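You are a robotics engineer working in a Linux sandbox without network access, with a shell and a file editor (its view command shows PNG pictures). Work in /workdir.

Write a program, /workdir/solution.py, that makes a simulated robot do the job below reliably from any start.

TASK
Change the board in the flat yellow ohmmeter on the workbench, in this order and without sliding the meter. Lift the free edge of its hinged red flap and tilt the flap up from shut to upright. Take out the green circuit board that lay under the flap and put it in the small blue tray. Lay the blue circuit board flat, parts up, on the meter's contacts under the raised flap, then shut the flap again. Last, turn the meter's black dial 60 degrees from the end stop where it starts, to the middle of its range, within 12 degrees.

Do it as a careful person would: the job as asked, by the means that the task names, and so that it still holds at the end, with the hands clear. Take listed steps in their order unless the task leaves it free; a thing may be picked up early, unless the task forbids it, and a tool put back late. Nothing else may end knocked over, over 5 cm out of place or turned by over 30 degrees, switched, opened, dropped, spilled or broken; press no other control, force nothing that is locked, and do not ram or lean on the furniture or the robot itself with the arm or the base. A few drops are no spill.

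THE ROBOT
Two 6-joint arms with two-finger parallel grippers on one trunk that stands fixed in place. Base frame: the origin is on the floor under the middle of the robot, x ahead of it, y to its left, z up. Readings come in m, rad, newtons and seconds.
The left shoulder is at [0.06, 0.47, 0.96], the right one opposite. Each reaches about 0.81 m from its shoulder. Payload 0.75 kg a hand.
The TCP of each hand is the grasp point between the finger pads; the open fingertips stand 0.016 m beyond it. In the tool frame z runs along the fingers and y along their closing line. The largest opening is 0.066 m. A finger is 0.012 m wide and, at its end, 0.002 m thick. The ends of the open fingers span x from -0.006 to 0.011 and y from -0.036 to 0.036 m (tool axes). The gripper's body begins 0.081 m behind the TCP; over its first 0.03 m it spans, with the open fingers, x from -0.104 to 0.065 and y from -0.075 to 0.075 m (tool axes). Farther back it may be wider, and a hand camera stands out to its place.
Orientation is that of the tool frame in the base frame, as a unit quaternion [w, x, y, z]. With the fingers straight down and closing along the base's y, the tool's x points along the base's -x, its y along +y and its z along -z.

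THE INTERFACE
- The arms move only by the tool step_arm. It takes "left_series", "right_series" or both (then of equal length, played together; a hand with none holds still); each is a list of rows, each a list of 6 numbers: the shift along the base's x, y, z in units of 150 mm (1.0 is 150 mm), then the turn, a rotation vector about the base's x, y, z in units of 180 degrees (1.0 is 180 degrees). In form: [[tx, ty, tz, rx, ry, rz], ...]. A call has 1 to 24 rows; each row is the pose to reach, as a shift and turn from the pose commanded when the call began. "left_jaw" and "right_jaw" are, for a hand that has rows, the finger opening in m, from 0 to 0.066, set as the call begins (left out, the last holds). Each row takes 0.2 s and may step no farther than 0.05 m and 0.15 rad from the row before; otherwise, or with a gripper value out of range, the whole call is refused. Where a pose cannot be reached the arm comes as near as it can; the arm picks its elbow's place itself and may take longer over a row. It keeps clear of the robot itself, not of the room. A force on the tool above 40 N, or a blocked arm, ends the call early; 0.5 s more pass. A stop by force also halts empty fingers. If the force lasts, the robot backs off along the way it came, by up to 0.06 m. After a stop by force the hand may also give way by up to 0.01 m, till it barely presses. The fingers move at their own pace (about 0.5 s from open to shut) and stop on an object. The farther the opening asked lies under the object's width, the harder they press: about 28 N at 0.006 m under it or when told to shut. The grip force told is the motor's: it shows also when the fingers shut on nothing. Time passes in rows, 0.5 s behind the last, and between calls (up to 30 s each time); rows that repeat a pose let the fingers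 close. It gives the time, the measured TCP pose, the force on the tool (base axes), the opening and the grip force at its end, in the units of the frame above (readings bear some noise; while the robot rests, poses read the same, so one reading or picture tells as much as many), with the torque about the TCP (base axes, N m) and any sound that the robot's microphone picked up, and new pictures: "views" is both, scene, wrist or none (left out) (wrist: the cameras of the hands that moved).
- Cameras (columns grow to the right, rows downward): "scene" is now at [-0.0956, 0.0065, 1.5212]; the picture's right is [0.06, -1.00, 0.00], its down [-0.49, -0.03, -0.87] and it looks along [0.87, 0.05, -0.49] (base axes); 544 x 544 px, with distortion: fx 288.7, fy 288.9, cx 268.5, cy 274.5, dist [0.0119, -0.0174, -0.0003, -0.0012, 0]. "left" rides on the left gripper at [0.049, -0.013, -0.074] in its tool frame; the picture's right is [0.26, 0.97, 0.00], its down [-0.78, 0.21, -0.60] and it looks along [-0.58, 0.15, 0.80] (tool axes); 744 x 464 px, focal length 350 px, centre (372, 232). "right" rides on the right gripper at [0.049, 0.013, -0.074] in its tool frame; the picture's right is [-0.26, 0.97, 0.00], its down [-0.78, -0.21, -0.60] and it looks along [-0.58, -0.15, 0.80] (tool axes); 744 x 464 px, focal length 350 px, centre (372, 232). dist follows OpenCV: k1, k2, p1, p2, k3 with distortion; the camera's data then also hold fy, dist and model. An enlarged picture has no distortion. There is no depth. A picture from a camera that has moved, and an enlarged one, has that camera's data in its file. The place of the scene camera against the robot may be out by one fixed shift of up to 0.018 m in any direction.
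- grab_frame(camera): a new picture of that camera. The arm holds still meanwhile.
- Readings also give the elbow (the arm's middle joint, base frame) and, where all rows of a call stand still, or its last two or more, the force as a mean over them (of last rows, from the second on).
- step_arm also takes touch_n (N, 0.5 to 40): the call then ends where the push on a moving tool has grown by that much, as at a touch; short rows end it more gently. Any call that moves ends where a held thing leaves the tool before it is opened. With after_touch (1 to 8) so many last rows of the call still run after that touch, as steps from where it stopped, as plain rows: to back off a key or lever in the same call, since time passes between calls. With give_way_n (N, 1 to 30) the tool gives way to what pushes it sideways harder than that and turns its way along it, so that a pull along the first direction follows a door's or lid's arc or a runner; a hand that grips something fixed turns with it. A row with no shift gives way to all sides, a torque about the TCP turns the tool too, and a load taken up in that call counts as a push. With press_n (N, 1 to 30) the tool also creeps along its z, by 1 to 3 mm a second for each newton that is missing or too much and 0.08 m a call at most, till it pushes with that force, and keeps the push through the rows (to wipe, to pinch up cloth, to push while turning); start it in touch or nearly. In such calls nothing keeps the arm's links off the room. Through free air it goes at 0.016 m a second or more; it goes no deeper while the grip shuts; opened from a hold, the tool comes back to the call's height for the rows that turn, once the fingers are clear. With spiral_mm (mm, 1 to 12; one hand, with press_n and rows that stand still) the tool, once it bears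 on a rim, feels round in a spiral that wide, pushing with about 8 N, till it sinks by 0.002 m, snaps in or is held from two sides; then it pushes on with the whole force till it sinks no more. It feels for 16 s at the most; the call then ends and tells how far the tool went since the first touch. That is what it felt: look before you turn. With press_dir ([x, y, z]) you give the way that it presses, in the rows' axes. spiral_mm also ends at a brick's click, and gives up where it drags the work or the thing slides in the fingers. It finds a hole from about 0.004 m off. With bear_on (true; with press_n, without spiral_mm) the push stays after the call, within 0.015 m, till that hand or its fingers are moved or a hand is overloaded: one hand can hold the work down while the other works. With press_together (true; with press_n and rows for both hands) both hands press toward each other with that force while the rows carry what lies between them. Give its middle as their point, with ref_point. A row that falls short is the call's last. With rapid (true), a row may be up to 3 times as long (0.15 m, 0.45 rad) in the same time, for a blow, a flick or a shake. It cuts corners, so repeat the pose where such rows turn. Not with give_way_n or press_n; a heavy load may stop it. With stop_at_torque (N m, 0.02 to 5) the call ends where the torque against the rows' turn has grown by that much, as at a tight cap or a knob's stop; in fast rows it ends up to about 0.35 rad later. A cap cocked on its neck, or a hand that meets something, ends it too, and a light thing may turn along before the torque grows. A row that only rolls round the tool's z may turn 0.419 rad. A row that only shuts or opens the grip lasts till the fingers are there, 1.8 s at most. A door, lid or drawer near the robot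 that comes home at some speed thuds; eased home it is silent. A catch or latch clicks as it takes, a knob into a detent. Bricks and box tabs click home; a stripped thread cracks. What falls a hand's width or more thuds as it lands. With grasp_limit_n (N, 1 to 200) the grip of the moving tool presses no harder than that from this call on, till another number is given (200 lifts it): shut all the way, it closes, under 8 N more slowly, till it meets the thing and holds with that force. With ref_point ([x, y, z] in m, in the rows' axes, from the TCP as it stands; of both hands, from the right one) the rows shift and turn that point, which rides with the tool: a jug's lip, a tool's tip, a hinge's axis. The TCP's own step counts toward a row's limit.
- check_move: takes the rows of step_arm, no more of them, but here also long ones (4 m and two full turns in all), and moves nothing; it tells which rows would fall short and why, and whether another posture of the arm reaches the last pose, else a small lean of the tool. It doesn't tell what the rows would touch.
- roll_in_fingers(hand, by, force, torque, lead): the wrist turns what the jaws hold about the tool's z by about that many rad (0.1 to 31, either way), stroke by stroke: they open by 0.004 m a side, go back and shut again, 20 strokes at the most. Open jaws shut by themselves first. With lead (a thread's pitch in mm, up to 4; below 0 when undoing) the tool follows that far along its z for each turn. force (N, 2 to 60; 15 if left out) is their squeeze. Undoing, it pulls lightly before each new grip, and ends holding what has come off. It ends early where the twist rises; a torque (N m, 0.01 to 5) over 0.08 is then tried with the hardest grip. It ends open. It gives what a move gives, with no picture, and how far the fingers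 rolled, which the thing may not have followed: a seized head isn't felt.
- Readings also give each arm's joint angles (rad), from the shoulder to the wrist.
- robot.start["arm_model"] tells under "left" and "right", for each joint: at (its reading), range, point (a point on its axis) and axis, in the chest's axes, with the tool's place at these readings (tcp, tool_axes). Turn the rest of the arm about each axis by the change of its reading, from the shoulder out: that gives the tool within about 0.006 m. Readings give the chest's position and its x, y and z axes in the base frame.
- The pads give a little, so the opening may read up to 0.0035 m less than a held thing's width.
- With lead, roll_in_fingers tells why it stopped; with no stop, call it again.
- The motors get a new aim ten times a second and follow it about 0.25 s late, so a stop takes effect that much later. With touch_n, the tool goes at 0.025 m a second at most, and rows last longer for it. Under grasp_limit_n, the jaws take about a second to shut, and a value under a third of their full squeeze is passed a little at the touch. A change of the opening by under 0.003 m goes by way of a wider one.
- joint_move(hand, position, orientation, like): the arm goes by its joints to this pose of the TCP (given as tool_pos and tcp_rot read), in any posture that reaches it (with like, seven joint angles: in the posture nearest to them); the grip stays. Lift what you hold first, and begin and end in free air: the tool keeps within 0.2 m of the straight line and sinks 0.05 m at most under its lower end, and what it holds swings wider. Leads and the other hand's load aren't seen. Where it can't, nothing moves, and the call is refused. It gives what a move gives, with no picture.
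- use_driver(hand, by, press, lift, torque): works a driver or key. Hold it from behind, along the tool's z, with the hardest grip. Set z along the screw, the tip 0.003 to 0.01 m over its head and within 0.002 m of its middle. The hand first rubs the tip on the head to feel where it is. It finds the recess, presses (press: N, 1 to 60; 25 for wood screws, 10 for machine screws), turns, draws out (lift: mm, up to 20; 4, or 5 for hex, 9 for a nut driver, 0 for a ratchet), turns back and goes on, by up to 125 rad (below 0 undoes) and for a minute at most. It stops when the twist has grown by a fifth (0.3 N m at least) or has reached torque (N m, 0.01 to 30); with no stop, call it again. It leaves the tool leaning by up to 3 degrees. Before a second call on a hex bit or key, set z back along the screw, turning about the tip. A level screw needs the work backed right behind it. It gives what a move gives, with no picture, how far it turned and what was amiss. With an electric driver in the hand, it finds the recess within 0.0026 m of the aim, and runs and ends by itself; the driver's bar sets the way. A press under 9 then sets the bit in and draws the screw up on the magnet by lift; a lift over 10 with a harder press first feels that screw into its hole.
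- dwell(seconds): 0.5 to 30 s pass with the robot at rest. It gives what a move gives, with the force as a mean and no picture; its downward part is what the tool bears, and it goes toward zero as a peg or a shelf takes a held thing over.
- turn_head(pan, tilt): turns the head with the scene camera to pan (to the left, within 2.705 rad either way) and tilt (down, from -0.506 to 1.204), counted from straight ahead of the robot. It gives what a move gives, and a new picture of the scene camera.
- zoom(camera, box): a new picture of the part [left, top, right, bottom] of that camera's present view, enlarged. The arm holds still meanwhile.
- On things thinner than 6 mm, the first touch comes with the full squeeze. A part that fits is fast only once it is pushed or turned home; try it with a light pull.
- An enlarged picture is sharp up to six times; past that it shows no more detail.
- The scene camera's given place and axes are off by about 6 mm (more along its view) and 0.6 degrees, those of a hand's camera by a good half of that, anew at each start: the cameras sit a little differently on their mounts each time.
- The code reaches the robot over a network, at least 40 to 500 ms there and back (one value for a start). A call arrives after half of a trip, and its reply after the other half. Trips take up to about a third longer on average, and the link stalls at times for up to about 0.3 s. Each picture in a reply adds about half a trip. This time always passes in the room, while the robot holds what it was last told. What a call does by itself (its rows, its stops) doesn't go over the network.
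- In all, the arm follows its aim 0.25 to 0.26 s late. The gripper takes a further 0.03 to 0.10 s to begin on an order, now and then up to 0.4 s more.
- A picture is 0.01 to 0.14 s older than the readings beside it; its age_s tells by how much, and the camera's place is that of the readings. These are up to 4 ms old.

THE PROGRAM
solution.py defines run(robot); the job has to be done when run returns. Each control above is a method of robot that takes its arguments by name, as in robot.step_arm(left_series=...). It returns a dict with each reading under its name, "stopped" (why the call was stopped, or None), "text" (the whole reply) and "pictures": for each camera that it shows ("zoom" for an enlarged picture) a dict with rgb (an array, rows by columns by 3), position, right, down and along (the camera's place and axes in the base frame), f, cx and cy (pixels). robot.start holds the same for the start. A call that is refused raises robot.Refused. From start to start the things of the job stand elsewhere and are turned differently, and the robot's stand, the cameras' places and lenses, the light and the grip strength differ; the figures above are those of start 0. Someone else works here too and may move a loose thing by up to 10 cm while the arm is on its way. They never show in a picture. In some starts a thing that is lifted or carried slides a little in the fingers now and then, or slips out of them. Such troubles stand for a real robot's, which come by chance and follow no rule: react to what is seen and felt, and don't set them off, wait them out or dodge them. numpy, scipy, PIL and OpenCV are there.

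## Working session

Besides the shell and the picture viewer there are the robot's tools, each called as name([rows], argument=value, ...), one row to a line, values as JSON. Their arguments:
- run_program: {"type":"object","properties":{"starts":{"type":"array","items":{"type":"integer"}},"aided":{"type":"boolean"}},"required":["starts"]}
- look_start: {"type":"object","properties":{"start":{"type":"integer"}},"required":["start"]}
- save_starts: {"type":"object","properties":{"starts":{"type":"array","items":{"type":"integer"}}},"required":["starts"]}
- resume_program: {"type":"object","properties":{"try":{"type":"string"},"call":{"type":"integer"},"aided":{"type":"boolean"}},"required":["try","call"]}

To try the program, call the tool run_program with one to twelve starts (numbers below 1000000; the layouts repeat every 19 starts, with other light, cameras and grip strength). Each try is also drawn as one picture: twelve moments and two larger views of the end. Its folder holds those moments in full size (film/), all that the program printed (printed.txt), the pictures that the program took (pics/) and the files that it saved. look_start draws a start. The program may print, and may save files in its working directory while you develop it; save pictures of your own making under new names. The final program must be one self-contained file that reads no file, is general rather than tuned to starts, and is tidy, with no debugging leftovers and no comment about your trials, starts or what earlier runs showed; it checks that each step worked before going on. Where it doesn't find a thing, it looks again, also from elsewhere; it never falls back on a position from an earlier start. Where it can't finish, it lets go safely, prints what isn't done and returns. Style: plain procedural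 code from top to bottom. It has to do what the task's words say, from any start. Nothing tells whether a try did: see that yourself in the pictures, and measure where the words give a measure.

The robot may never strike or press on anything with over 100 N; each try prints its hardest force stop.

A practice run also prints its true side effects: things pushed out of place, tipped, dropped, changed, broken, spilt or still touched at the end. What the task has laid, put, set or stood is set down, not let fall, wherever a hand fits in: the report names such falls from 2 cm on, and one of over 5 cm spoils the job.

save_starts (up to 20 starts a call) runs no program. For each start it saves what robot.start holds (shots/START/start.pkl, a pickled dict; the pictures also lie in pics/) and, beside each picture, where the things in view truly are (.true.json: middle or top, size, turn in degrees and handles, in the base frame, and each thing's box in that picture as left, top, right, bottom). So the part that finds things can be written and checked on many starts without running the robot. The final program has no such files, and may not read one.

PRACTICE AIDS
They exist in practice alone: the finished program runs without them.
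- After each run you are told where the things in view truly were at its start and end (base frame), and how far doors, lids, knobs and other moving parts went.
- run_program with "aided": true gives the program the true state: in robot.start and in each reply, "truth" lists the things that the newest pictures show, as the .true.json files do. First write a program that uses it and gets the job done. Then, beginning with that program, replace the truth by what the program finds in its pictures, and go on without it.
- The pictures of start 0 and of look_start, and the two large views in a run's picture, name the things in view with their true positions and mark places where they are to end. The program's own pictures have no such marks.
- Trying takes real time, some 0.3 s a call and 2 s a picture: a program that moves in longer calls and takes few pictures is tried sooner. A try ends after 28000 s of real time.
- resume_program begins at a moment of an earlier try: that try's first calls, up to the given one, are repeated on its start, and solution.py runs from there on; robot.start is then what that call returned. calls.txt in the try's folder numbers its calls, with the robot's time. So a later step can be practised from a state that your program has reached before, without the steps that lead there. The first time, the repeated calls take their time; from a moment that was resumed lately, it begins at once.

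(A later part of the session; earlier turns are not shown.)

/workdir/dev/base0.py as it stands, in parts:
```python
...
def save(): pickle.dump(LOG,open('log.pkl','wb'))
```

run_program(starts=[262,263,264,265,266,267,268,269,270,271,272,273])

```text
start 262: the program ran to its end; ended at 290 s after 127 calls; force stops 0; side effects: none; picture: runs/035_start262/film.png
truly, at the start (base frame, m): ohmmeter clamp middle [0.6, -0.185, 0.871], turned to -0.0 degrees (shut 0.0, open 100.0); circuit board middle [0.608, -0.185, 0.84], turned 90.0 degrees; parts tray middle [0.677, 0.149, 0.812], turned -174.0 degrees; circuit board middle [0.725, -0.268, 0.806], turned -86.0 degrees; ohmmeter range dial middle [0.586, -0.09, 0.846], turned to -0.0 degrees (shut 0.0, open 120.0); ohmmeter middle [0.608, -0.135, 0.833], turned -90.0 degrees
truly, at the end (base frame, m): ohmmeter clamp middle [0.599, -0.185, 0.871], turned to -0.0 degrees (shut 0.0, open 100.0); circuit board middle [0.678, 0.148, 0.81], turned -174.0 degrees; parts tray middle [0.677, 0.149, 0.812], turned -174.0 degrees; circuit board middle [0.605, -0.185, 0.84], turned -90.0 degrees; ohmmeter range dial middle [0.585, -0.09, 0.846], turned to 60.1 degrees (shut 0.0, open 120.0)
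truly, parts that move: ohmmeter clamp turns from 0 (shut) to 100 (open) degrees: -0 at the start, -0 to 91.5 on the way, -0 at the end; ohmmeter range dial turns from 0 (shut) to 120 (open) degrees: -0 at the start, -0 to 60.1 on the way, 60.1 at the end; pillar drill chuck guard turns from 0 (shut) to 120 (open) degrees: 0 at the start, 0 to 0 on the way, 0 at the end; pillar drill chuck turns from 0 (shut) to 360 (open) degrees: 0 at the start, 0 to 0 on the way, 0 at the end; pillar drill quill slides from 0 (shut) to 60 (open) mm: -0 at the start, -0 to -0 on the way, -0 at the end; pillar drill feed lever turns from 0 (shut) to 90 (open) degrees: -0 at the start, -0 to -0 on the way, -0 at the end; soldering station temperature dial turns from 0 (shut) to 180 (open) degrees: 0 at the start, 0 to 0 on the way, 0 at the end; workshop bench third drawer slides from 0 (shut) to 330 (open) mm: 0 at the start, 0 to 0 on the way, 0 at the end
The board is changed and the dial is set.

start 263: the program ran to its end; ended at 794 s after 169 calls; force stops 0; side effects: none; picture: runs/035_start263/film.png
truly, at the start (base frame, m): ohmmeter clamp middle [0.6, -0.143, 0.871], turned to -0.0 degrees (shut 0.0, open 100.0); circuit board middle [0.608, -0.143, 0.84], turned 90.0 degrees; parts tray middle [0.615, 0.086, 0.812], turned 20.0 degrees; circuit board middle [0.68, -0.289, 0.806], turned 170.0 degrees; ohmmeter range dial middle [0.586, -0.048, 0.846], turned to -0.0 degrees (shut 0.0, open 120.0); ohmmeter middle [0.608, -0.093, 0.833], turned -90.0 degrees; battery middle [0.59, -0.313, 0.807], turned 180.0 degrees
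truly, at the end (base frame, m): ohmmeter clamp middle [0.599, -0.143, 0.871], turned to -0.0 degrees (shut 0.0, open 100.0); circuit board middle [0.613, 0.08, 0.81], turned 111.0 degrees; parts tray middle [0.612, 0.085, 0.812], turned 20.0 degrees; circuit board middle [0.604, -0.148, 0.84], turned -94.0 degrees; ohmmeter range dial middle [0.585, -0.048, 0.846], turned to 60.3 degrees (shut 0.0, open 120.0)
truly, parts that move: ohmmeter clamp turns from 0 (shut) to 100 (open) degrees: -0 at the start, -0 to 91.4 on the way, -0 at the end; ohmmeter range dial turns from 0 (shut) to 120 (open) degrees: -0 at the start, -0 to 60.3 on the way, 60.3 at the end; pillar drill chuck guard turns from 0 (shut) to 120 (open) degrees: 0 at the start, 0 to 0 on the way, 0 at the end; pillar drill switch turns from 0 (shut) to 50 (open) degrees: -0 at the start, -0 to -0 on the way, -0 at the end; pillar drill chuck turns from 0 (shut) to 360 (open) degrees: 0 at the start, 0 to 0 on the way, 0 at the end; pillar drill quill slides from 0 (shut) to 60 (open) mm: -0 at the start, -0 to -0 on the way, -0 at the end; disc sander switch turns from 0 (shut) to 50 (open) degrees: -0 at the start, -0 to -0 on the way, -0 at the end; pillar drill feed lever turns from 0 (shut) to 90 (open) degrees: -0 at the start, -0 to -0 on the way, -0 at the end
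The board is changed and the dial is set.

start 264: the program ran to its end; ended at 285 s after 117 calls; force stops 0; side effects: none; picture: runs/035_start264/film.png
truly, at the start (base frame, m): ohmmeter clamp middle [0.6, -0.112, 0.871], turned to -0.0 degrees (shut 0.0, open 100.0); circuit board middle [0.608, -0.112, 0.84], turned 90.0 degrees; parts tray middle [0.659, 0.113, 0.812], turned -90.0 degrees; circuit board middle [0.691, -0.209, 0.806], turned 13.0 degrees; ohmmeter range dial middle [0.586, -0.017, 0.846], turned to -0.0 degrees (shut 0.0, open 120.0); battery middle [0.59, -0.281, 0.807], turned 180.0 degrees; ohmmeter middle [0.608, -0.062, 0.833], turned -90.0 degrees
truly, at the end (base frame, m): ohmmeter clamp middle [0.6, -0.11, 0.871], turned to -0.0 degrees (shut 0.0, open 100.0); circuit board middle [0.66, 0.114, 0.81], turned 111.0 degrees; parts tray middle [0.659, 0.113, 0.812], turned -90.0 degrees; circuit board middle [0.609, -0.111, 0.84], turned 90.0 degrees; ohmmeter contacts top [0.608, -0.11, 0.834], turned -90.0 degrees; ohmmeter range dial middle [0.586, -0.015, 0.846], turned to 60.0 degrees (shut 0.0, open 120.0)
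truly, parts that move: ohmmeter clamp turns from 0 (shut) to 100 (open) degrees: -0 at the start, -0 to 91.9 on the way, -0 at the end; ohmmeter range dial turns from 0 (shut) to 120 (open) degrees: -0 at the start, -0 to 60 on the way, 60 at the end; pillar drill chuck guard turns from 0 (shut) to 120 (open) degrees: 0 at the start, 0 to 0 on the way, 0 at the end; pillar drill switch turns from 0 (shut) to 50 (open) degrees: -0 at the start, -0 to -0 on the way, -0 at the end; pillar drill chuck turns from 0 (shut) to 360 (open) degrees: 0 at the start, 0 to 0 on the way, 0 at the end; pillar drill quill slides from 0 (shut) to 60 (open) mm: -0 at the start, -0 to -0 on the way, -0 at the end; disc sander switch turns from 0 (shut) to 50 (open) degrees: -0 at the start, -0 to -0 on the way, -0 at the end; workshop bench second drawer slides from 0 (shut) to 330 (open) mm: 0 at the start, 0 to 0 on the way, 0 at the end
The board is changed and the dial is set.

start 265: the program ran to its end; ended at 295 s after 134 calls; force stops 0; side effects: none; picture: runs/035_start265/film.png
truly, at the start (base frame, m): ohmmeter clamp middle [0.66, -0.16, 0.871], turned to -0.0 degrees (shut 0.0, open 100.0); circuit board middle [0.668, -0.16, 0.84], turned 90.0 degrees; parts tray middle [0.685, 0.185, 0.812], turned 25.0 degrees; circuit board middle [0.642, -0.261, 0.806], turned 103.0 degrees; ohmmeter range dial middle [0.646, -0.065, 0.846], turned to -0.0 degrees (shut 0.0, open 120.0)
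truly, at the end (base frame, m): ohmmeter clamp middle [0.66, -0.16, 0.871], turned to -0.0 degrees (shut 0.0, open 100.0); circuit board middle [0.686, 0.181, 0.81], turned 115.0 degrees; parts tray middle [0.685, 0.185, 0.812], turned 25.0 degrees; circuit board middle [0.667, -0.16, 0.84], turned 89.0 degrees; ohmmeter range dial middle [0.646, -0.065, 0.846], turned to 60.4 degrees (shut 0.0, open 120.0); hand brush middle [0.615, -0.68, 0.839], turned 93.0 degrees
truly, parts that move: ohmmeter clamp turns from 0 (shut) to 100 (open) degrees: -0 at the start, -0 to 92.9 on the way, -0 at the end; ohmmeter range dial turns from 0 (shut) to 120 (open) degrees: -0 at the start, -0 to 60.4 on the way, 60.4 at the end; pillar drill chuck guard turns from 0 (shut) to 120 (open) degrees: 0 at the start, 0 to 0 on the way, 0 at the end; pillar drill chuck turns from 0 (shut) to 360 (open) degrees: 0 at the start, 0 to 0 on the way, 0 at the end; pillar drill quill slides from 0 (shut) to 60 (open) mm: -0 at the start, -0 to -0 on the way, -0 at the end; pillar drill feed lever turns from 0 (shut) to 90 (open) degrees: -0 at the start, -0 to -0 on the way, -0 at the end; soldering station temperature dial turns from 0 (shut) to 180 (open) degrees: 0 at the start, 0 to 0 on the way, 0 at the end; workshop bench third drawer slides from 0 (shut) to 330 (open) mm: 0 at the start, 0 to 0 on the way, 0 at the end
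The board is changed and the dial is set.

start 266: the program ran to its end; ended at 245 s after 108 calls; force stops 0; side effects: none; picture: runs/035_start266/film.png
truly, at the start (base frame, m): ohmmeter clamp middle [0.6, -0.088, 0.871], turned to -0.0 degrees (shut 0.0, open 100.0); circuit board middle [0.608, -0.088, 0.84], turned 90.0 degrees; parts tray middle [0.661, 0.14, 0.812], turned -165.0 degrees; circuit board middle [0.69, -0.218, 0.806], turned 134.0 degrees; ohmmeter range dial middle [0.586, 0.007, 0.846], turned to -0.0 degrees (shut 0.0, open 120.0); ohmmeter middle [0.608, -0.038, 0.833], turned -90.0 degrees
truly, at the end (base frame, m): ohmmeter clamp middle [0.599, -0.087, 0.871], turned to -0.0 degrees (shut 0.0, open 100.0); circuit board middle [0.663, 0.135, 0.81], turned 104.0 degrees; parts tray middle [0.661, 0.14, 0.812], turned -165.0 degrees; circuit board middle [0.608, -0.089, 0.84], turned 91.0 degrees; ohmmeter contacts top [0.608, -0.087, 0.834], turned -90.0 degrees; ohmmeter range dial middle [0.586, 0.008, 0.846], turned to 59.5 degrees (shut 0.0, open 120.0); hand brush middle [0.615, -0.58, 0.839], turned 93.0 degrees
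truly, parts that move: ohmmeter clamp turns from 0 (shut) to 100 (open) degrees: -0 at the start, -0 to 92.2 on the way, -0 at the end; ohmmeter range dial turns from 0 (shut) to 120 (open) degrees: -0 at the start, -0 to 59.5 on the way, 59.5 at the end; pillar drill chuck guard turns from 0 (shut) to 120 (open) degrees: 0 at the start, 0 to 0 on the way, 0 at the end; pillar drill switch turns from 0 (shut) to 50 (open) degrees: -0 at the start, -0 to -0 on the way, -0 at the end; pillar drill chuck turns from 0 (shut) to 360 (open) degrees: 0 at the start, 0 to 0 on the way, 0 at the end; pillar drill quill slides from 0 (shut) to 60 (open) mm: -0 at the start, -0 to -0 on the way, -0 at the end; pillar drill feed lever turns from 0 (shut) to 90 (open) degrees: -0 at the start, -0 to -0 on the way, -0 at the end; workshop bench third drawer slides from 0 (shut) to 330 (open) mm: 0 at the start, 0 to 0 on the way, 0 at the end
The board is changed and the dial is set.

start 267: the program ran to its end; ended at 284 s after 113 calls; force stops 0; side effects: none; picture: runs/035_start267/film.png
truly, at the start (base frame, m): ohmmeter clamp middle [0.402, 0.518, 0.871], turned to -0.0 degrees (shut 0.0, open 100.0); circuit board middle [0.407, 0.523, 0.84], turned 135.0 degrees; parts tray middle [0.183, 0.733, 0.812], turned 48.0 degrees; circuit board middle [0.579, 0.518, 0.806], turned -72.0 degrees; ohmmeter contacts top [0.407, 0.523, 0.834], turned -45.0 degrees; ohmmeter range dial middle [0.325, 0.575, 0.846], turned to -0.0 degrees (shut 0.0, open 120.0); ohmmeter middle [0.372, 0.559, 0.833], turned -45.0 degrees; pillar drill switch middle [0.491, 0.746, 1.07], turned to -0.0 degrees (shut 0.0, open 50.0); battery middle [0.515, 0.39, 0.807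], turned -135.0 degrees
truly, at the end (base frame, m): ohmmeter clamp middle [0.4, 0.517, 0.871], turned to -0.0 degrees (shut 0.0, open 100.0); circuit board middle [0.181, 0.73, 0.81], turned -131.0 degrees; parts tray middle [0.183, 0.733, 0.812], turned 48.0 degrees; circuit board middle [0.404, 0.522, 0.84], turned -45.0 degrees; ohmmeter range dial middle [0.323, 0.576, 0.846], turned to 59.5 degrees (shut 0.0, open 120.0); ohmmeter middle [0.371, 0.559, 0.833], turned -46.0 degrees; battery middle [0.515, 0.39, 0.807], turned -135.0 degrees
truly, parts that move: ohmmeter clamp turns from 0 (shut) to 100 (open) degrees: -0 at the start, -0 to 93.6 on the way, -0 at the end; ohmmeter range dial turns from 0 (shut) to 120 (open) degrees: -0 at the start, -0 to 59.5 on the way, 59.5 at the end; pillar drill switch turns from 0 (shut) to 50 (open) degrees: -0 at the start, -0 to -0 on the way, -0 at the end; pillar drill chuck guard turns from 0 (shut) to 120 (open) degrees: 0 at the start, 0 to 0 on the way, 0 at the end; pillar drill chuck turns from 0 (shut) to 360 (open) degrees: 0 at the start, 0 to 0 on the way, 0 at the end; workshop bench second drawer slides from 0 (shut) to 330 (open) mm: 0 at the start, 0 to 0 on the way, 0 at the end; pillar drill quill slides from 0 (shut) to 60 (open) mm: -0 at the start, -0 to -0 on the way, -0 at the end; disc sander disc turns from 0 (shut) to 360 (open) degrees: -0 at the start, -0 to -0 on the way, -0 at the end
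The board is changed and the dial is set.

start 268: the program ran to its end; ended at 309 s after 119 calls; force stops 1, the hardest at 40 N; side effects: none; picture: runs/035_start268/film.png
truly, at the start (base frame, m): ohmmeter clamp middle [0.6, -0.063, 0.871], turned to -0.0 degrees (shut 0.0, open 100.0); circuit board middle [0.608, -0.063, 0.84], turned 90.0 degrees; parts tray middle [0.664, 0.188, 0.812], turned -152.0 degrees; circuit board middle [0.696, -0.166, 0.806], turned -24.0 degrees; ohmmeter contacts top [0.608, -0.063, 0.834], turned -90.0 degrees; ohmmeter range dial middle [0.586, 0.032, 0.846], turned to -0.0 degrees (shut 0.0, open 120.0); battery middle [0.59, -0.233, 0.807], turned -180.0 degrees; ohmmeter middle [0.608, -0.013, 0.833], turned -90.0 degrees
truly, at the end (base frame, m): ohmmeter clamp middle [0.6, -0.063, 0.871], turned to -0.0 degrees (shut 0.0, open 100.0); circuit board middle [0.668, 0.182, 0.81], turned 118.0 degrees; parts tray middle [0.664, 0.188, 0.812], turned -152.0 degrees; circuit board middle [0.606, -0.063, 0.84], turned -90.0 degrees; ohmmeter contacts top [0.608, -0.063, 0.834], turned -90.0 degrees; ohmmeter range dial middle [0.586, 0.032, 0.846], turned to 59.6 degrees (shut 0.0, open 120.0)
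truly, parts that move: ohmmeter clamp turns from 0 (shut) to 100 (open) degrees: -0 at the start, -0 to 91.8 on the way, -0 at the end; ohmmeter range dial turns from 0 (shut) to 120 (open) degrees: -0 at the start, -0 to 59.6 on the way, 59.6 at the end; pillar drill chuck guard turns from 0 (shut) to 120 (open) degrees: 0 at the start, 0 to 0 on the way, 0 at the end; pillar drill chuck turns from 0 (shut) to 360 (open) degrees: 0 at the start, 0 to 0 on the way, 0 at the end; pillar drill quill slides from 0 (shut) to 60 (open) mm: -0 at the start, -0 to -0 on the way, -0 at the end; pillar drill feed lever turns from 0 (shut) to 90 (open) degrees: -0 at the start, -0 to -0 on the way, -0 at the end; disc sander switch turns from 0 (shut) to 50 (open) degrees: -0 at the start, -0 to -0 on the way, -0 at the end; pillar drill switch turns from 0 (shut) to 50 (open) degrees: -0 at the start, -0 to -0 on the way, -0 at the end
The board is changed and the dial is set.

start 269: the program ran to its end; ended at 275 s after 128 calls; force stops 0; side effects: none; picture: runs/035_start269/film.png
truly, at the start (base frame, m): ohmmeter clamp middle [0.6, -0.135, 0.871], turned to -0.0 degrees (shut 0.0, open 100.0); circuit board middle [0.608, -0.135, 0.84], turned 90.0 degrees; parts tray middle [0.624, 0.131, 0.812], turned 136.0 degrees; circuit board middle [0.725, -0.237, 0.806], turned 168.0 degrees; ohmmeter range dial middle [0.586, -0.04, 0.846], turned to -0.0 degrees (shut 0.0, open 120.0); ohmmeter middle [0.608, -0.085, 0.833], turned -90.0 degrees
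truly, at the end (base frame, m): ohmmeter clamp middle [0.599, -0.134, 0.871], turned to -0.0 degrees (shut 0.0, open 100.0); circuit board middle [0.62, 0.132, 0.81], turned 138.0 degrees; parts tray middle [0.623, 0.13, 0.812], turned 137.0 degrees; circuit board middle [0.605, -0.134, 0.84], turned 91.0 degrees; ohmmeter contacts top [0.607, -0.134, 0.834], turned -90.0 degrees; ohmmeter range dial middle [0.584, -0.04, 0.846], turned to 60.6 degrees (shut 0.0, open 120.0)
truly, parts that move: ohmmeter clamp turns from 0 (shut) to 100 (open) degrees: -0 at the start, -0 to 90.6 on the way, -0 at the end; ohmmeter range dial turns from 0 (shut) to 120 (open) degrees: -0 at the start, -0 to 60.6 on the way, 60.6 at the end; pillar drill chuck guard turns from 0 (shut) to 120 (open) degrees: 0 at the start, 0 to 0 on the way, 0 at the end; pillar drill chuck turns from 0 (shut) to 360 (open) degrees: 0 at the start, 0 to 0 on the way, 0 at the end; pillar drill quill slides from 0 (shut) to 60 (open) mm: -0 at the start, -0 to -0 on the way, -0 at the end; disc sander switch turns from 0 (shut) to 50 (open) degrees: -0 at the start, -0 to -0 on the way, -0 at the end; workshop bench second drawer slides from 0 (shut) to 330 (open) mm: 0 at the start, 0 to 0 on the way, 0 at the end; pillar drill feed lever turns from 0 (shut) to 90 (open) degrees: -0 at the start, -0 to -0 on the way, -0 at the end
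The board is changed and the dial is set.

start 270: the program ran to its end; ended at 293 s after 113 calls; force stops 0; side effects: none; picture: runs/035_start270/film.png
truly, at the start (base frame, m): ohmmeter clamp middle [0.6, -0.04, 0.871], turned to -0.0 degrees (shut 0.0, open 100.0); circuit board middle [0.608, -0.04, 0.84], turned 90.0 degrees; parts tray middle [0.686, 0.218, 0.812], turned 162.0 degrees; circuit board middle [0.7, -0.15, 0.806], turned 83.0 degrees; ohmmeter range dial middle [0.586, 0.055, 0.846], turned to -0.0 degrees (shut 0.0, open 120.0); hand brush middle [0.615, -0.53, 0.839], turned 93.0 degrees; ohmmeter middle [0.608, 0.01, 0.833], turned -90.0 degrees; motor block middle [0.69, -0.755, 0.813], turned -80.0 degrees; buzzer block middle [0.69, -0.68, 0.813], turned -70.0 degrees
truly, at the end (base frame, m): ohmmeter clamp middle [0.6, -0.04, 0.871], turned to -0.0 degrees (shut 0.0, open 100.0); circuit board middle [0.681, 0.217, 0.81], turned 169.0 degrees; parts tray middle [0.686, 0.218, 0.812], turned 162.0 degrees; circuit board middle [0.605, -0.039, 0.84], turned 91.0 degrees; ohmmeter contacts top [0.608, -0.04, 0.834], turned -89.0 degrees; ohmmeter range dial middle [0.584, 0.055, 0.846], turned to 60.4 degrees (shut 0.0, open 120.0); hand brush middle [0.615, -0.53, 0.839], turned 93.0 degrees
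truly, parts that move: ohmmeter clamp turns from 0 (shut) to 100 (open) degrees: -0 at the start, -0 to 93.1 on the way, -0 at the end; ohmmeter range dial turns from 0 (shut) to 120 (open) degrees: -0 at the start, -0 to 60.4 on the way, 60.4 at the end; pillar drill chuck guard turns from 0 (shut) to 120 (open) degrees: 0 at the start, 0 to 0 on the way, 0 at the end; pillar drill chuck turns from 0 (shut) to 360 (open) degrees: 0 at the start, 0 to 0 on the way, 0 at the end; pillar drill quill slides from 0 (shut) to 60 (open) mm: -0 at the start, -0 to -0 on the way, -0 at the end; pillar drill feed lever turns from 0 (shut) to 90 (open) degrees: -0 at the start, -0 to -0 on the way, -0 at the end; soldering station temperature dial turns from 0 (shut) to 180 (open) degrees: 0 at the start, 0 to 0 on the way, 0 at the end; workshop bench third drawer slides from 0 (shut) to 330 (open) mm: 0 at the start, 0 to 0 on the way, 0 at the end
The board is changed and the dial is set.

start 271: the program ran to its end; ended at 302 s after 108 calls; force stops 0; side effects: none; picture: runs/035_start271/film.png
truly, at the start (base frame, m): ohmmeter clamp middle [0.6, -0.074, 0.871], turned to -0.0 degrees (shut 0.0, open 100.0); circuit board middle [0.608, -0.074, 0.84], turned 90.0 degrees; parts tray middle [0.646, 0.19, 0.812], turned -76.0 degrees; circuit board middle [0.698, -0.229, 0.806], turned 12.0 degrees; ohmmeter range dial middle [0.586, 0.021, 0.846], turned to -0.0 degrees (shut 0.0, open 120.0); ohmmeter middle [0.608, -0.024, 0.833], turned -90.0 degrees
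truly, at the end (base frame, m): ohmmeter clamp middle [0.6, -0.074, 0.871], turned to -0.0 degrees (shut 0.0, open 100.0); circuit board middle [0.65, 0.19, 0.81], turned -167.0 degrees; parts tray middle [0.646, 0.19, 0.812], turned -76.0 degrees; circuit board middle [0.609, -0.075, 0.84], turned 90.0 degrees; ohmmeter contacts top [0.608, -0.074, 0.834], turned -89.0 degrees; ohmmeter range dial middle [0.585, 0.021, 0.846], turned to 60.4 degrees (shut 0.0, open 120.0); hand brush middle [0.615, -0.68, 0.839], turned 93.0 degrees
truly, parts that move: ohmmeter clamp turns from 0 (shut) to 100 (open) degrees: -0 at the start, -0 to 91.9 on the way, -0 at the end; ohmmeter range dial turns from 0 (shut) to 120 (open) degrees: -0 at the start, -0 to 60.4 on the way, 60.4 at the end; pillar drill chuck guard turns from 0 (shut) to 120 (open) degrees: 0 at the start, 0 to 0 on the way, 0 at the end; pillar drill chuck turns from 0 (shut) to 360 (open) degrees: 0 at the start, 0 to 0 on the way, 0 at the end; pillar drill quill slides from 0 (shut) to 60 (open) mm: -0 at the start, -0 to -0 on the way, -0 at the end; pillar drill feed lever turns from 0 (shut) to 90 (open) degrees: -0 at the start, -0 to -0 on the way, -0 at the end; disc sander switch turns from 0 (shut) to 50 (open) degrees: -0 at the start, -0 to -0 on the way, -0 at the end; workshop bench third drawer slides from 0 (shut) to 330 (open) mm: 0 at the start, 0 to 0 on the way, 0 at the end
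The board is changed and the dial is set.

start 272: the program ran to its end; ended at 241 s after 109 calls; force stops 0; side effects: none; picture: runs/035_start272/film.png
truly, at the start (base frame, m): ohmmeter clamp middle [0.6, -0.111, 0.871], turned to -0.0 degrees (shut 0.0, open 100.0); circuit board middle [0.608, -0.111, 0.84], turned 90.0 degrees; parts tray middle [0.659, 0.231, 0.812], turned 52.0 degrees; circuit board middle [0.686, -0.233, 0.806], turned -115.0 degrees; ohmmeter range dial middle [0.586, -0.016, 0.846], turned to -0.0 degrees (shut 0.0, open 120.0); battery middle [0.59, -0.281, 0.807], turned -180.0 degrees; ohmmeter middle [0.608, -0.061, 0.833], turned -90.0 degrees
truly, at the end (base frame, m): ohmmeter clamp middle [0.6, -0.11, 0.871], turned to -0.0 degrees (shut 0.0, open 100.0); circuit board middle [0.662, 0.228, 0.81], turned 143.0 degrees; parts tray middle [0.659, 0.231, 0.812], turned 52.0 degrees; circuit board middle [0.605, -0.111, 0.84], turned -90.0 degrees; ohmmeter contacts top [0.608, -0.11, 0.834], turned -90.0 degrees; ohmmeter range dial middle [0.585, -0.015, 0.846], turned to 60.4 degrees (shut 0.0, open 120.0)
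truly, parts that move: ohmmeter clamp turns from 0 (shut) to 100 (open) degrees: -0 at the start, -0 to 92 on the way, -0 at the end; ohmmeter range dial turns from 0 (shut) to 120 (open) degrees: -0 at the start, -0 to 60.4 on the way, 60.4 at the end; pillar drill chuck guard turns from 0 (shut) to 120 (open) degrees: 0 at the start, 0 to 0 on the way, 0 at the end; pillar drill chuck turns from 0 (shut) to 360 (open) degrees: 0 at the start, 0 to 0 on the way, 0 at the end; pillar drill quill slides from 0 (shut) to 60 (open) mm: -0 at the start, -0 to -0 on the way, -0 at the end; pillar drill feed lever turns from 0 (shut) to 90 (open) degrees: -0 at the start, -0 to -0 on the way, -0 at the end; pillar drill switch turns from 0 (shut) to 50 (open) degrees: -0 at the start, -0 to -0 on the way, -0 at the end; workshop bench third drawer slides from 0 (shut) to 330 (open) mm: 0 at the start, 0 to 0 on the way, 0 at the end
The board is changed and the dial is set.

start 273: the program ran to its end; ended at 260 s after 112 calls; force stops 0; side effects: none; picture: runs/035_start273/film.png
truly, at the start (base frame, m): ohmmeter clamp middle [0.6, -0.045, 0.871], turned to -0.0 degrees (shut 0.0, open 100.0); circuit board middle [0.608, -0.045, 0.84], turned 90.0 degrees; parts tray middle [0.588, 0.208, 0.812], turned 90.0 degrees; circuit board middle [0.579, -0.165, 0.806], turned 3.0 degrees; ohmmeter range dial middle [0.586, 0.05, 0.846], turned to -0.0 degrees (shut 0.0, open 120.0); battery middle [0.59, -0.215, 0.807], turned 180.0 degrees; ohmmeter middle [0.608, 0.005, 0.833], turned -90.0 degrees
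truly, at the end (base frame, m): ohmmeter clamp middle [0.6, -0.045, 0.871], turned to -0.0 degrees (shut 0.0, open 100.0); circuit board middle [0.599, 0.203, 0.81], turned -178.0 degrees; parts tray middle [0.588, 0.208, 0.812], turned 91.0 degrees; circuit board middle [0.612, -0.042, 0.84], turned 89.0 degrees; ohmmeter contacts top [0.608, -0.045, 0.834], turned -90.0 degrees; ohmmeter range dial middle [0.586, 0.05, 0.846], turned to 59.7 degrees (shut 0.0, open 120.0); hand brush middle [0.615, -0.68, 0.839], turned 93.0 degrees
truly, parts that move: ohmmeter clamp turns from 0 (shut) to 100 (open) degrees: -0 at the start, -0 to 93.3 on the way, -0 at the end; ohmmeter range dial turns from 0 (shut) to 120 (open) degrees: -0 at the start, -0 to 59.7 on the way, 59.7 at the end; pillar drill chuck guard turns from 0 (shut) to 120 (open) degrees: 0 at the start, 0 to 0 on the way, 0 at the end; pillar drill chuck turns from 0 (shut) to 360 (open) degrees: 0 at the start, 0 to 0 on the way, 0 at the end; pillar drill quill slides from 0 (shut) to 60 (open) mm: -0 at the start, -0 to -0 on the way, -0 at the end; pillar drill feed lever turns from 0 (shut) to 90 (open) degrees: -0 at the start, -0 to -0 on the way, -0 at the end; disc sander switch turns from 0 (shut) to 50 (open) degrees: -0 at the start, -0 to -0 on the way, -0 at the end; workshop bench third drawer slides from 0 (shut) to 330 (open) mm: 0 at the start, 0 to 0 on the way, 0 at the end
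The board is changed and the dial is set.
```

```bash
cd /workdir; ls runs/035_start263; cut -c1-130 runs/035_start263/calls.txt | awk 'NR>55' | head -120
```

```text
calls.txt
film
film.png
pics
printed.txt
solution.py
56 339.4 s step_arm
57 340.3 s step_arm
58 375.9 s step_arm
59 376.8 s step_arm
60 381.3 s step_arm
61 382.2 s step_arm
62 412.4 s zoom
63 417.4 s step_arm
64 417.6 s zoom
65 421.7 s step_arm
66 422.6 s step_arm
67 444.9 s step_arm
68 445.8 s step_arm
69 473.5 s step_arm
70 474.4 s step_arm
71 474.8 s zoom
72 479.3 s step_arm
73 479.5 s zoom
74 509.4 s step_arm
75 510.3 s step_arm
76 526.7 s step_arm
77 527.6 s step_arm
78 530.2 s step_arm
79 531.1 s step_arm
80 533.7 s step_arm
81 535.4 s step_arm
82 536.9 s step_arm
83 537.8 s step_arm
84 545.8 s step_arm
85 546.8 s step_arm
86 552.4 s step_arm
87 553.3 s step_arm
88 554.6 s step_arm
89 557.3 s step_arm
90 558.2 s step_arm
91 560.9 s step_arm
92 562.6 s step_arm
93 564.7 s step_arm
94 567.2 s step_arm
95 568.1 s step_arm
96 574.9 s step_arm
97 576.2 s step_arm
98 578.6 s step_arm
99 579.5 s step_arm
100 581.2 s step_arm
101 583.9 s step_arm
102 585.4 s step_arm
103 587.1 s step_arm
104 590.0 s step_arm
105 590.9 s step_arm
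106 596.6 s step_arm
107 601.6 s step_arm
108 602.5 s step_arm
109 604.5 s step_arm
110 605.4 s step_arm
111 607.4 s step_arm
112 609.1 s step_arm
113 610.8 s step_arm
114 611.7 s step_arm
115 647.4 s step_arm
116 650.7 s step_arm
117 651.6 s step_arm
118 682.6 s step_arm
119 685.1 s step_arm
120 686.6 s step_arm
121 689.2 s step_arm
122 692.0 s step_arm
123 693.0 s step_arm
124 693.4 s zoom
125 700.1 s step_arm
126 702.2 s step_arm
127 703.1 s step_arm
128 704.8 s step_arm
129 705.7 s step_arm
130 707.6 s step_arm
131 709.3 s step_arm
132 714.9 s step_arm
133 719.2 s step_arm
134 720.7 s step_arm
135 722.8 s step_arm
136 723.0 s zoom
137 728.1 s step_arm
138 728.3 s zoom
139 735.6 s step_arm
140 737.4 s step_arm
141 738.3 s step_arm
142 740.8 s step_arm
143 741.8 s step_arm
144 744.0 s step_arm
145 745.7 s step_arm
146 748.9 s step_arm
147 751.4 s step_arm
148 753.5 s step_arm
149 759.2 s step_arm
150 760.7 s step_arm
151 761.0 s zoom
152 768.1 s step_arm
153 769.2 s step_arm
154 770.1 s step_arm
155 772.4 s step_arm
156 773.3 s step_arm
157 775.5 s step_arm
158 777.2 s step_arm
159 780.3 s step_arm
160 782.0 s step_arm
161 784.1 s step_arm
162 789.8 s step_arm
163 791.4 s step_arm
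164 791.5 s zoom
165 792.0 s zoom
166 792.5 s zoom
167 793.1 s zoom
168 793.5 s zoom
169 793.9 s zoom
```

```bash
cd /workdir && grep -n -i -B3 -A4 'force\|stop' runs/035_start268/calls.txt | cut -c1-260 | head -40; head -3 runs/035_start268/calls.txt | cut -c1-300
```

```text
1 1.3 s turn_head
2 3.9 s joint_move
3 6.0 s joint_move
```

View /workdir/runs/035_start263/film.png

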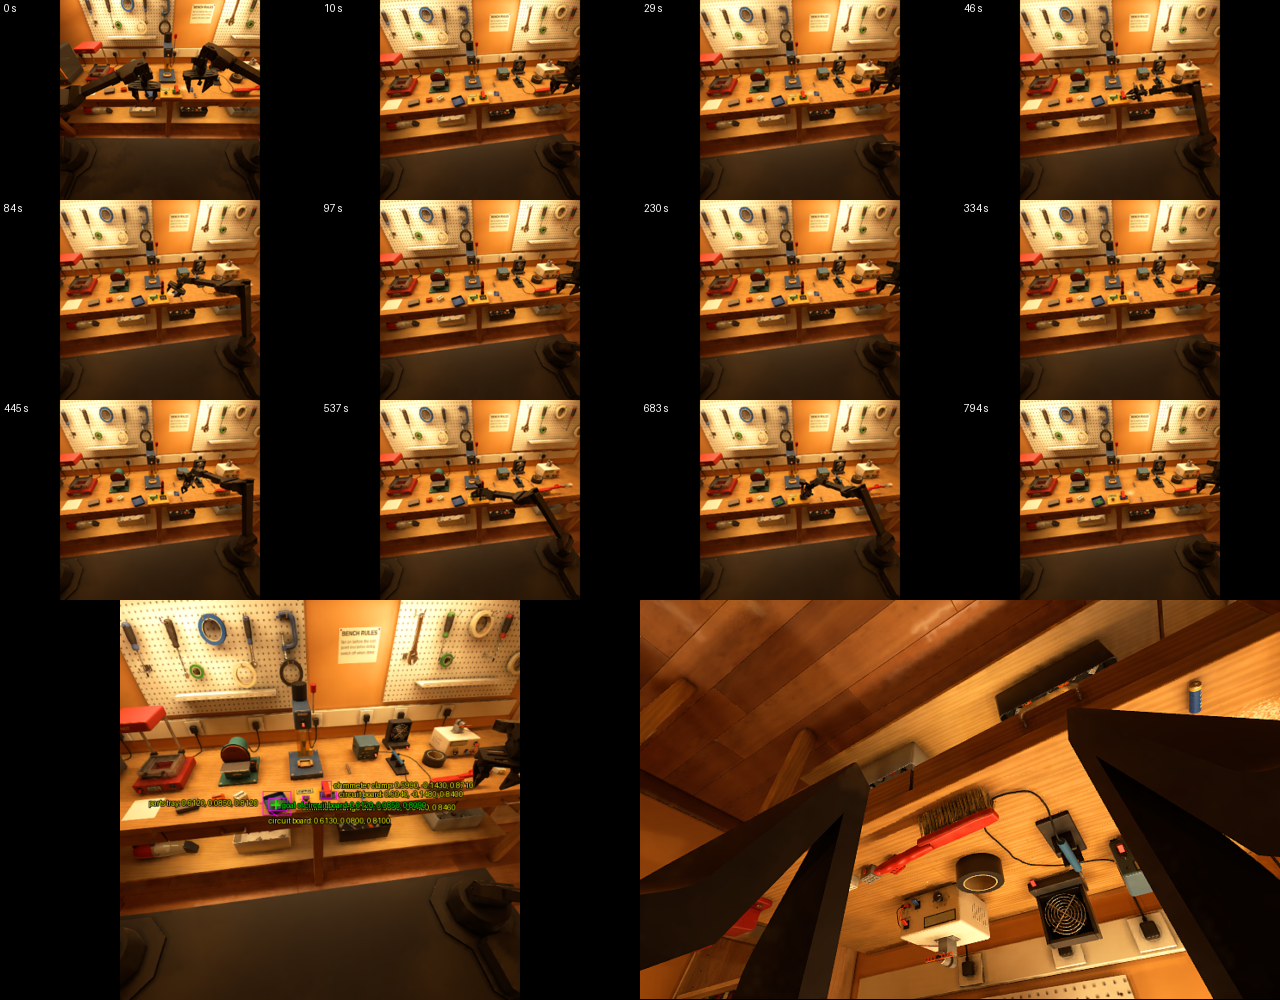

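```bash
cd /workdir && ls runs/035_start263/pics | grep png | tr '\n' ' '; echo; cut -c1-130 runs/035_start263/calls.txt | awk 'NR>24 && NR<57' | tr '\n' ';'; cat runs/035_start263/printed.txt
```

```text
000_left.png 000_right.png 000_scene.png 001_scene.png 004_scene.png 005_zoom.png 006_scene.png 007_zoom.png 008_scene.png 009_zoom.png 010_scene.png 011_zoom.png 014_left.png 018_right.png 019_zoom.png 023_right.png 025_right.png 035_zoom.png 039_right.png 040_zoom.png 042_zoom.png 043_zoom.png 046_scene.png 047_zoom.png 048_zoom.png 049_zoom.png 050_zoom.png 052_zoom.png 055_right.png 059_left.png 063_right.png 064_zoom.png 067_zoom.png 070_left.png 074_right.png 079_left.png 080_zoom.png 083_zoom.png 085_right.png 088_right.png 091_right.png 092_zoom.png 094_zoom.png 097_right.png 099_right.png 101_right.png 106_right.png 108_right.png 110_right.png 111_left.png 113_left.png 119_left.png 123_left.png 124_left.png 129_left.png 133_right.png 135_right.png 139_right.png 143_right.png 144_right.png 150_right.png 151_zoom.png 154_right.png 156_right.png 164_zoom.png 166_zoom.png 169_right.png 171_right.png 180_zoom.png 183_right.png 185_right.png 193_zoom.png 194_zoom.png 195_zoom.png 196_zoom.png 197_zoom.png 198_zoom.png 
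25 57.8 s step_arm;26 59.1 s step_arm;27 61.2 s step_arm;28 61.4 s zoom;29 83.5 s step_arm;30 87.2 s step_arm;31 88.1 s step_arm;32 89.9 s zoom;33 90.4 s zoom;34 91.0 s zoom;35 97.1 s step_arm;36 97.3 s grab_frame;37 97.7 s zoom;38 98.8 s zoom;39 99.9 s zoom;40 130.2 s zoom;41 130.5 s zoom;42 160.9 s step_arm;43 161.8 s step_arm;44 196.6 s step_arm;45 201.6 s step_arm;46 202.5 s step_arm;47 230.4 s step_arm;48 234.9 s step_arm;49 235.8 s step_arm;50 266.1 s zoom;51 271.2 s step_arm;52 271.4 s zoom;53 306.0 s step_arm;54 306.9 s step_arm;55 333.6 s step_arm;56 339.4 s step_arm;The board is changed and the dial is set.
```

```bash
cd /workdir/runs/035_start263/pics && python3 /workdir/dev/mont.py /tmp/m263.png 4 0.55 035_zoom.png 039_right.png 040_zoom.png 047_zoom.png 055_right.png 059_left.png 063_right.png 080_zoom.png 085_right.png 091_right.png 094_zoom.png 097_right.png; cat /workdir/dev/mont.py | head -20; cat /workdir/dev/replay.py | head -40
```

```text
import sys
from PIL import Image, ImageDraw
def mont(files,out,cols=2,scale=1.0):
    ims=[Image.open(f).convert('RGB') for f in files]
    ims=[i.resize((int(i.width*scale),int(i.height*scale)),Image.LANCZOS) for i in ims]
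    w=max(i.width for i in ims);h=max(i.height for i in ims)
    m=Image.new('RGB',(w*cols,h*((len(ims)+cols-1)//cols)))
    d=ImageDraw.Draw(m)
    for k,i in enumerate(ims):
        m.paste(i,(w*(k%cols),h*(k//cols))); d.text((w*(k%cols)+3,h*(k//cols)+3),'/'.join(files[k].split('/')[-3:]).replace('pics/',''),fill=(0,255,255))
    m.save(out)
if __name__=='__main__':
    mont(sys.argv[4:],sys.argv[1],int(sys.argv[2]),float(sys.argv[3]))
"""Replays a recorded try offline: the same program, fed the recorded replies."""
import sys,pickle,glob,os
def load(run,src=None):
    d=glob.glob('/workdir/runs/%s*'%run)[0]; g={'__name__':'x'}
    exec(compile(open(src or d+'/solution.py').read(),'solution.py','exec'),g)
    start,L=pickle.load(open(d+'/calls.pkl','rb'))
    class Done(BaseException): pass
    class R:
        Refused=type('Refused',(Exception,),{})
        def __init__(s,stop): s.start=start; s.i=0; s.stop=stop
        def __getattr__(s,k):
            def f(**a):
                if s.i>=len(L) or g['DEV']['n']>=s.stop: raise Done()
                kk,aa,o=L[s.i]; s.i+=1; assert kk==k,(s.i,kk,k); return o
            return f
    def go(stop):
        os.makedirs('/tmp/rp',exist_ok=True); os.chdir('/tmp/rp')
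        try: g['body'](g.get('Drop',g['Rec'])(R(stop)))
        except Done: pass
        os.chdir('/workdir')
    return g,go,L
```

View /tmp/m263.png

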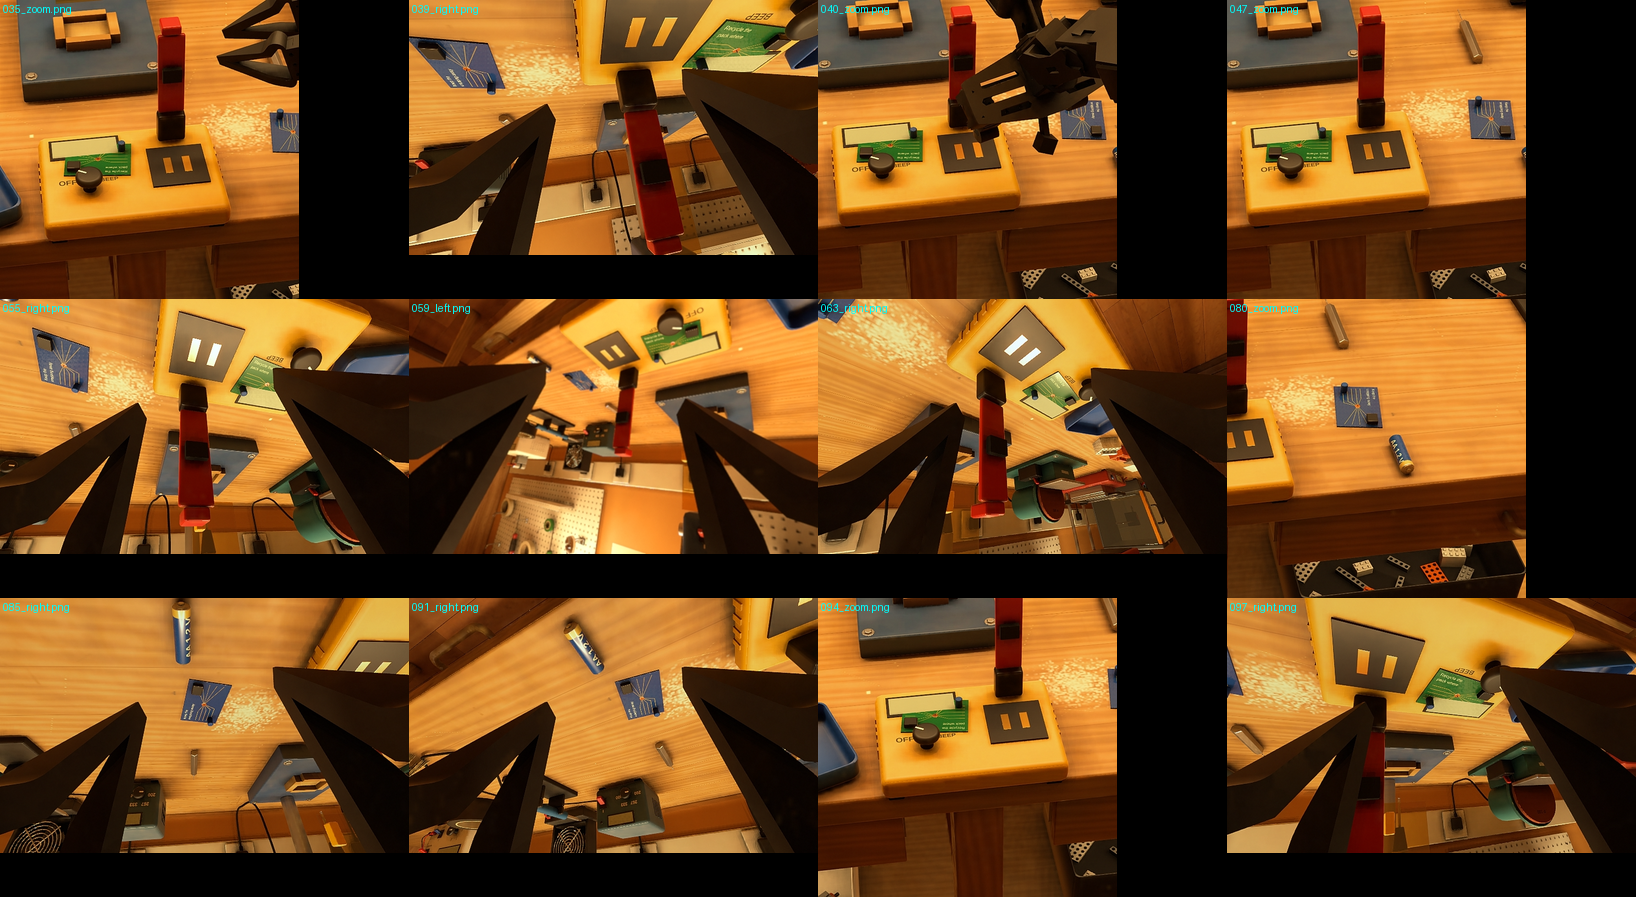

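```bash
cd /workdir && python3 - <<'E'
from PIL import Image
a=Image.open('runs/035_start263/pics/047_zoom.png').crop((20,190,260,370)).resize((720,540),Image.LANCZOS)
b=Image.open('runs/035_start263/pics/097_right.png').crop((400,80,640,260)).resize((720,540),Image.LANCZOS)
m=Image.new('RGB',(1440,540));m.paste(a,(0,0));m.paste(b,(720,0));m.save('/tmp/z.png')
E
cat dev/lib.py | head -70; sed -n 377,412p solution.py; cat runs/035_start263/pics/047_zoom.json | head -c 900
```

```text
import glob,pickle,time,sys
for f in sorted(glob.glob('/workdir/src/*.py')): exec(compile(open(f).read(),f,'exec'),globals())
np.set_printoptions(precision=1,suppress=True,linewidth=170)
IMS=[]
def overlay(name,view,T,scale=1):
    im=cv2.resize(view['rgb'],None,fx=scale,fy=scale,interpolation=cv2.INTER_CUBIC)[...,::-1].copy()
    P=outline(view,pieces_of(name)[:4] if name in HANDS else pieces_of(name),[] if name in HANDS else bystanders(name,view),T,3)[0]
    if len(P):
      for u in (project(view,apply(T,P))+.5)*scale-.5:
        if abs(u).max()<5000: cv2.circle(im,(int(round(u[0])),int(round(u[1]))),0 if scale<2 else 1,(255,255,0),-1)
    return im
def trace(kind,name,view,T,share,surprise,step):
    print('  %-6s %-13s share %.2f surprise %.1f'%(name,view['camera'],share,surprise),step*1000)
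    im=overlay(name,view,T); cv2.putText(im,'%d %s %.2f'%(len(IMS),name,share),(3,14),0,0.5,(255,255,255),1); IMS.append(im)
def sheet(idx,cols=3,scale=0.7,out='/tmp/a.png'):
    ims=[]
    for i in idx:
        c=np.zeros((464,744,3),np.uint8); im=IMS[i]
        if im.shape[0]>464: im=cv2.resize(im,(464,464),interpolation=cv2.INTER_AREA)
        c[:im.shape[0],:im.shape[1]]=im; ims.append(cv2.resize(c,None,fx=scale,fy=scale,interpolation=cv2.INTER_AREA))
    while len(ims)%cols: ims.append(ims[0]*0)
    cv2.imwrite(out,np.vstack([np.hstack(ims[j:j+cols]) for j in range(0,len(ims),cols)]))
class Obj: pass
GOOD_FIT = 0.6
FAIR_FIT = 0.5
LEAST_OUTLINE = 32


def soft_step(x):
    return 1 / (1 + np.exp(-np.clip(x, -30, 30)))


def project(picture, points):
    """Pixels of points given in the camera's frame."""
    depth = np.maximum(points[..., 2], 1e-3)
    x, y = points[..., 0] / depth, points[..., 1] / depth
    if picture.get('dist') is not None:
        k1, k2, p1, p2, k3 = picture['dist']
        r = np.minimum(x * x + y * y, 2.5)
        s = 1 + r * (k1 + r * (k2 + r * k3))
        x, y = x * s + 2 * p1 * x * y + p2 * (r + 2 * x * x), y * s + p1 * (r + 2 * y * y) + 2 * p2 * x * y
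    return np.stack([picture['cx'] - 0.5 + picture['f'] * x,
                     picture['cy'] - 0.5 + picture.get('fy', picture['f']) * y], -1)


def sample(image, pixels):
    grid = pixels.reshape(len(pixels), -1, 2).astype(np.float32)
    values = cv2.remap(image, grid[..., 0], grid[..., 1], cv2.INTER_LINEAR, borderMode=cv2.BORDER_REPLICATE)
    return values.reshape(pixels.shape[:-1] + image.shape[2:])


def prepare(picture, camera):
    """A picture with its colour maps and with a mask of what the camera's own fingers leave free."""
    smooth = cv2.GaussianBlur(picture['rgb'].astype(np.float32), (0, 0), 0.7)
    r, g, b = np.log(smooth + 8).transpose(2, 0, 1)
    light = np.maximum.reduce(cv2.split(smooth))
    light /= np.percentile(light[::4, ::4], 85)
    maps = {'red': soft_step((r - g - 0.6 * (g - b) - 0.4) / 0.07) * soft_step((light - 0.2) / 0.04),
            'green': soft_step((g - r + 0.15) / 0.08) * soft_step((g - b - 0.25) / 0.1),
{"position": [-0.1079, -0.0127, 1.4949], "right": [-0.1264, -0.992, 0.0], "down": [-0.6816, 0.0869, -0.7265], "along": [0.7207, -0.0919, -0.6871], "f": 1666.9, "cx": 205.3, "cy": 328.5, "age_s": 0.097}
```

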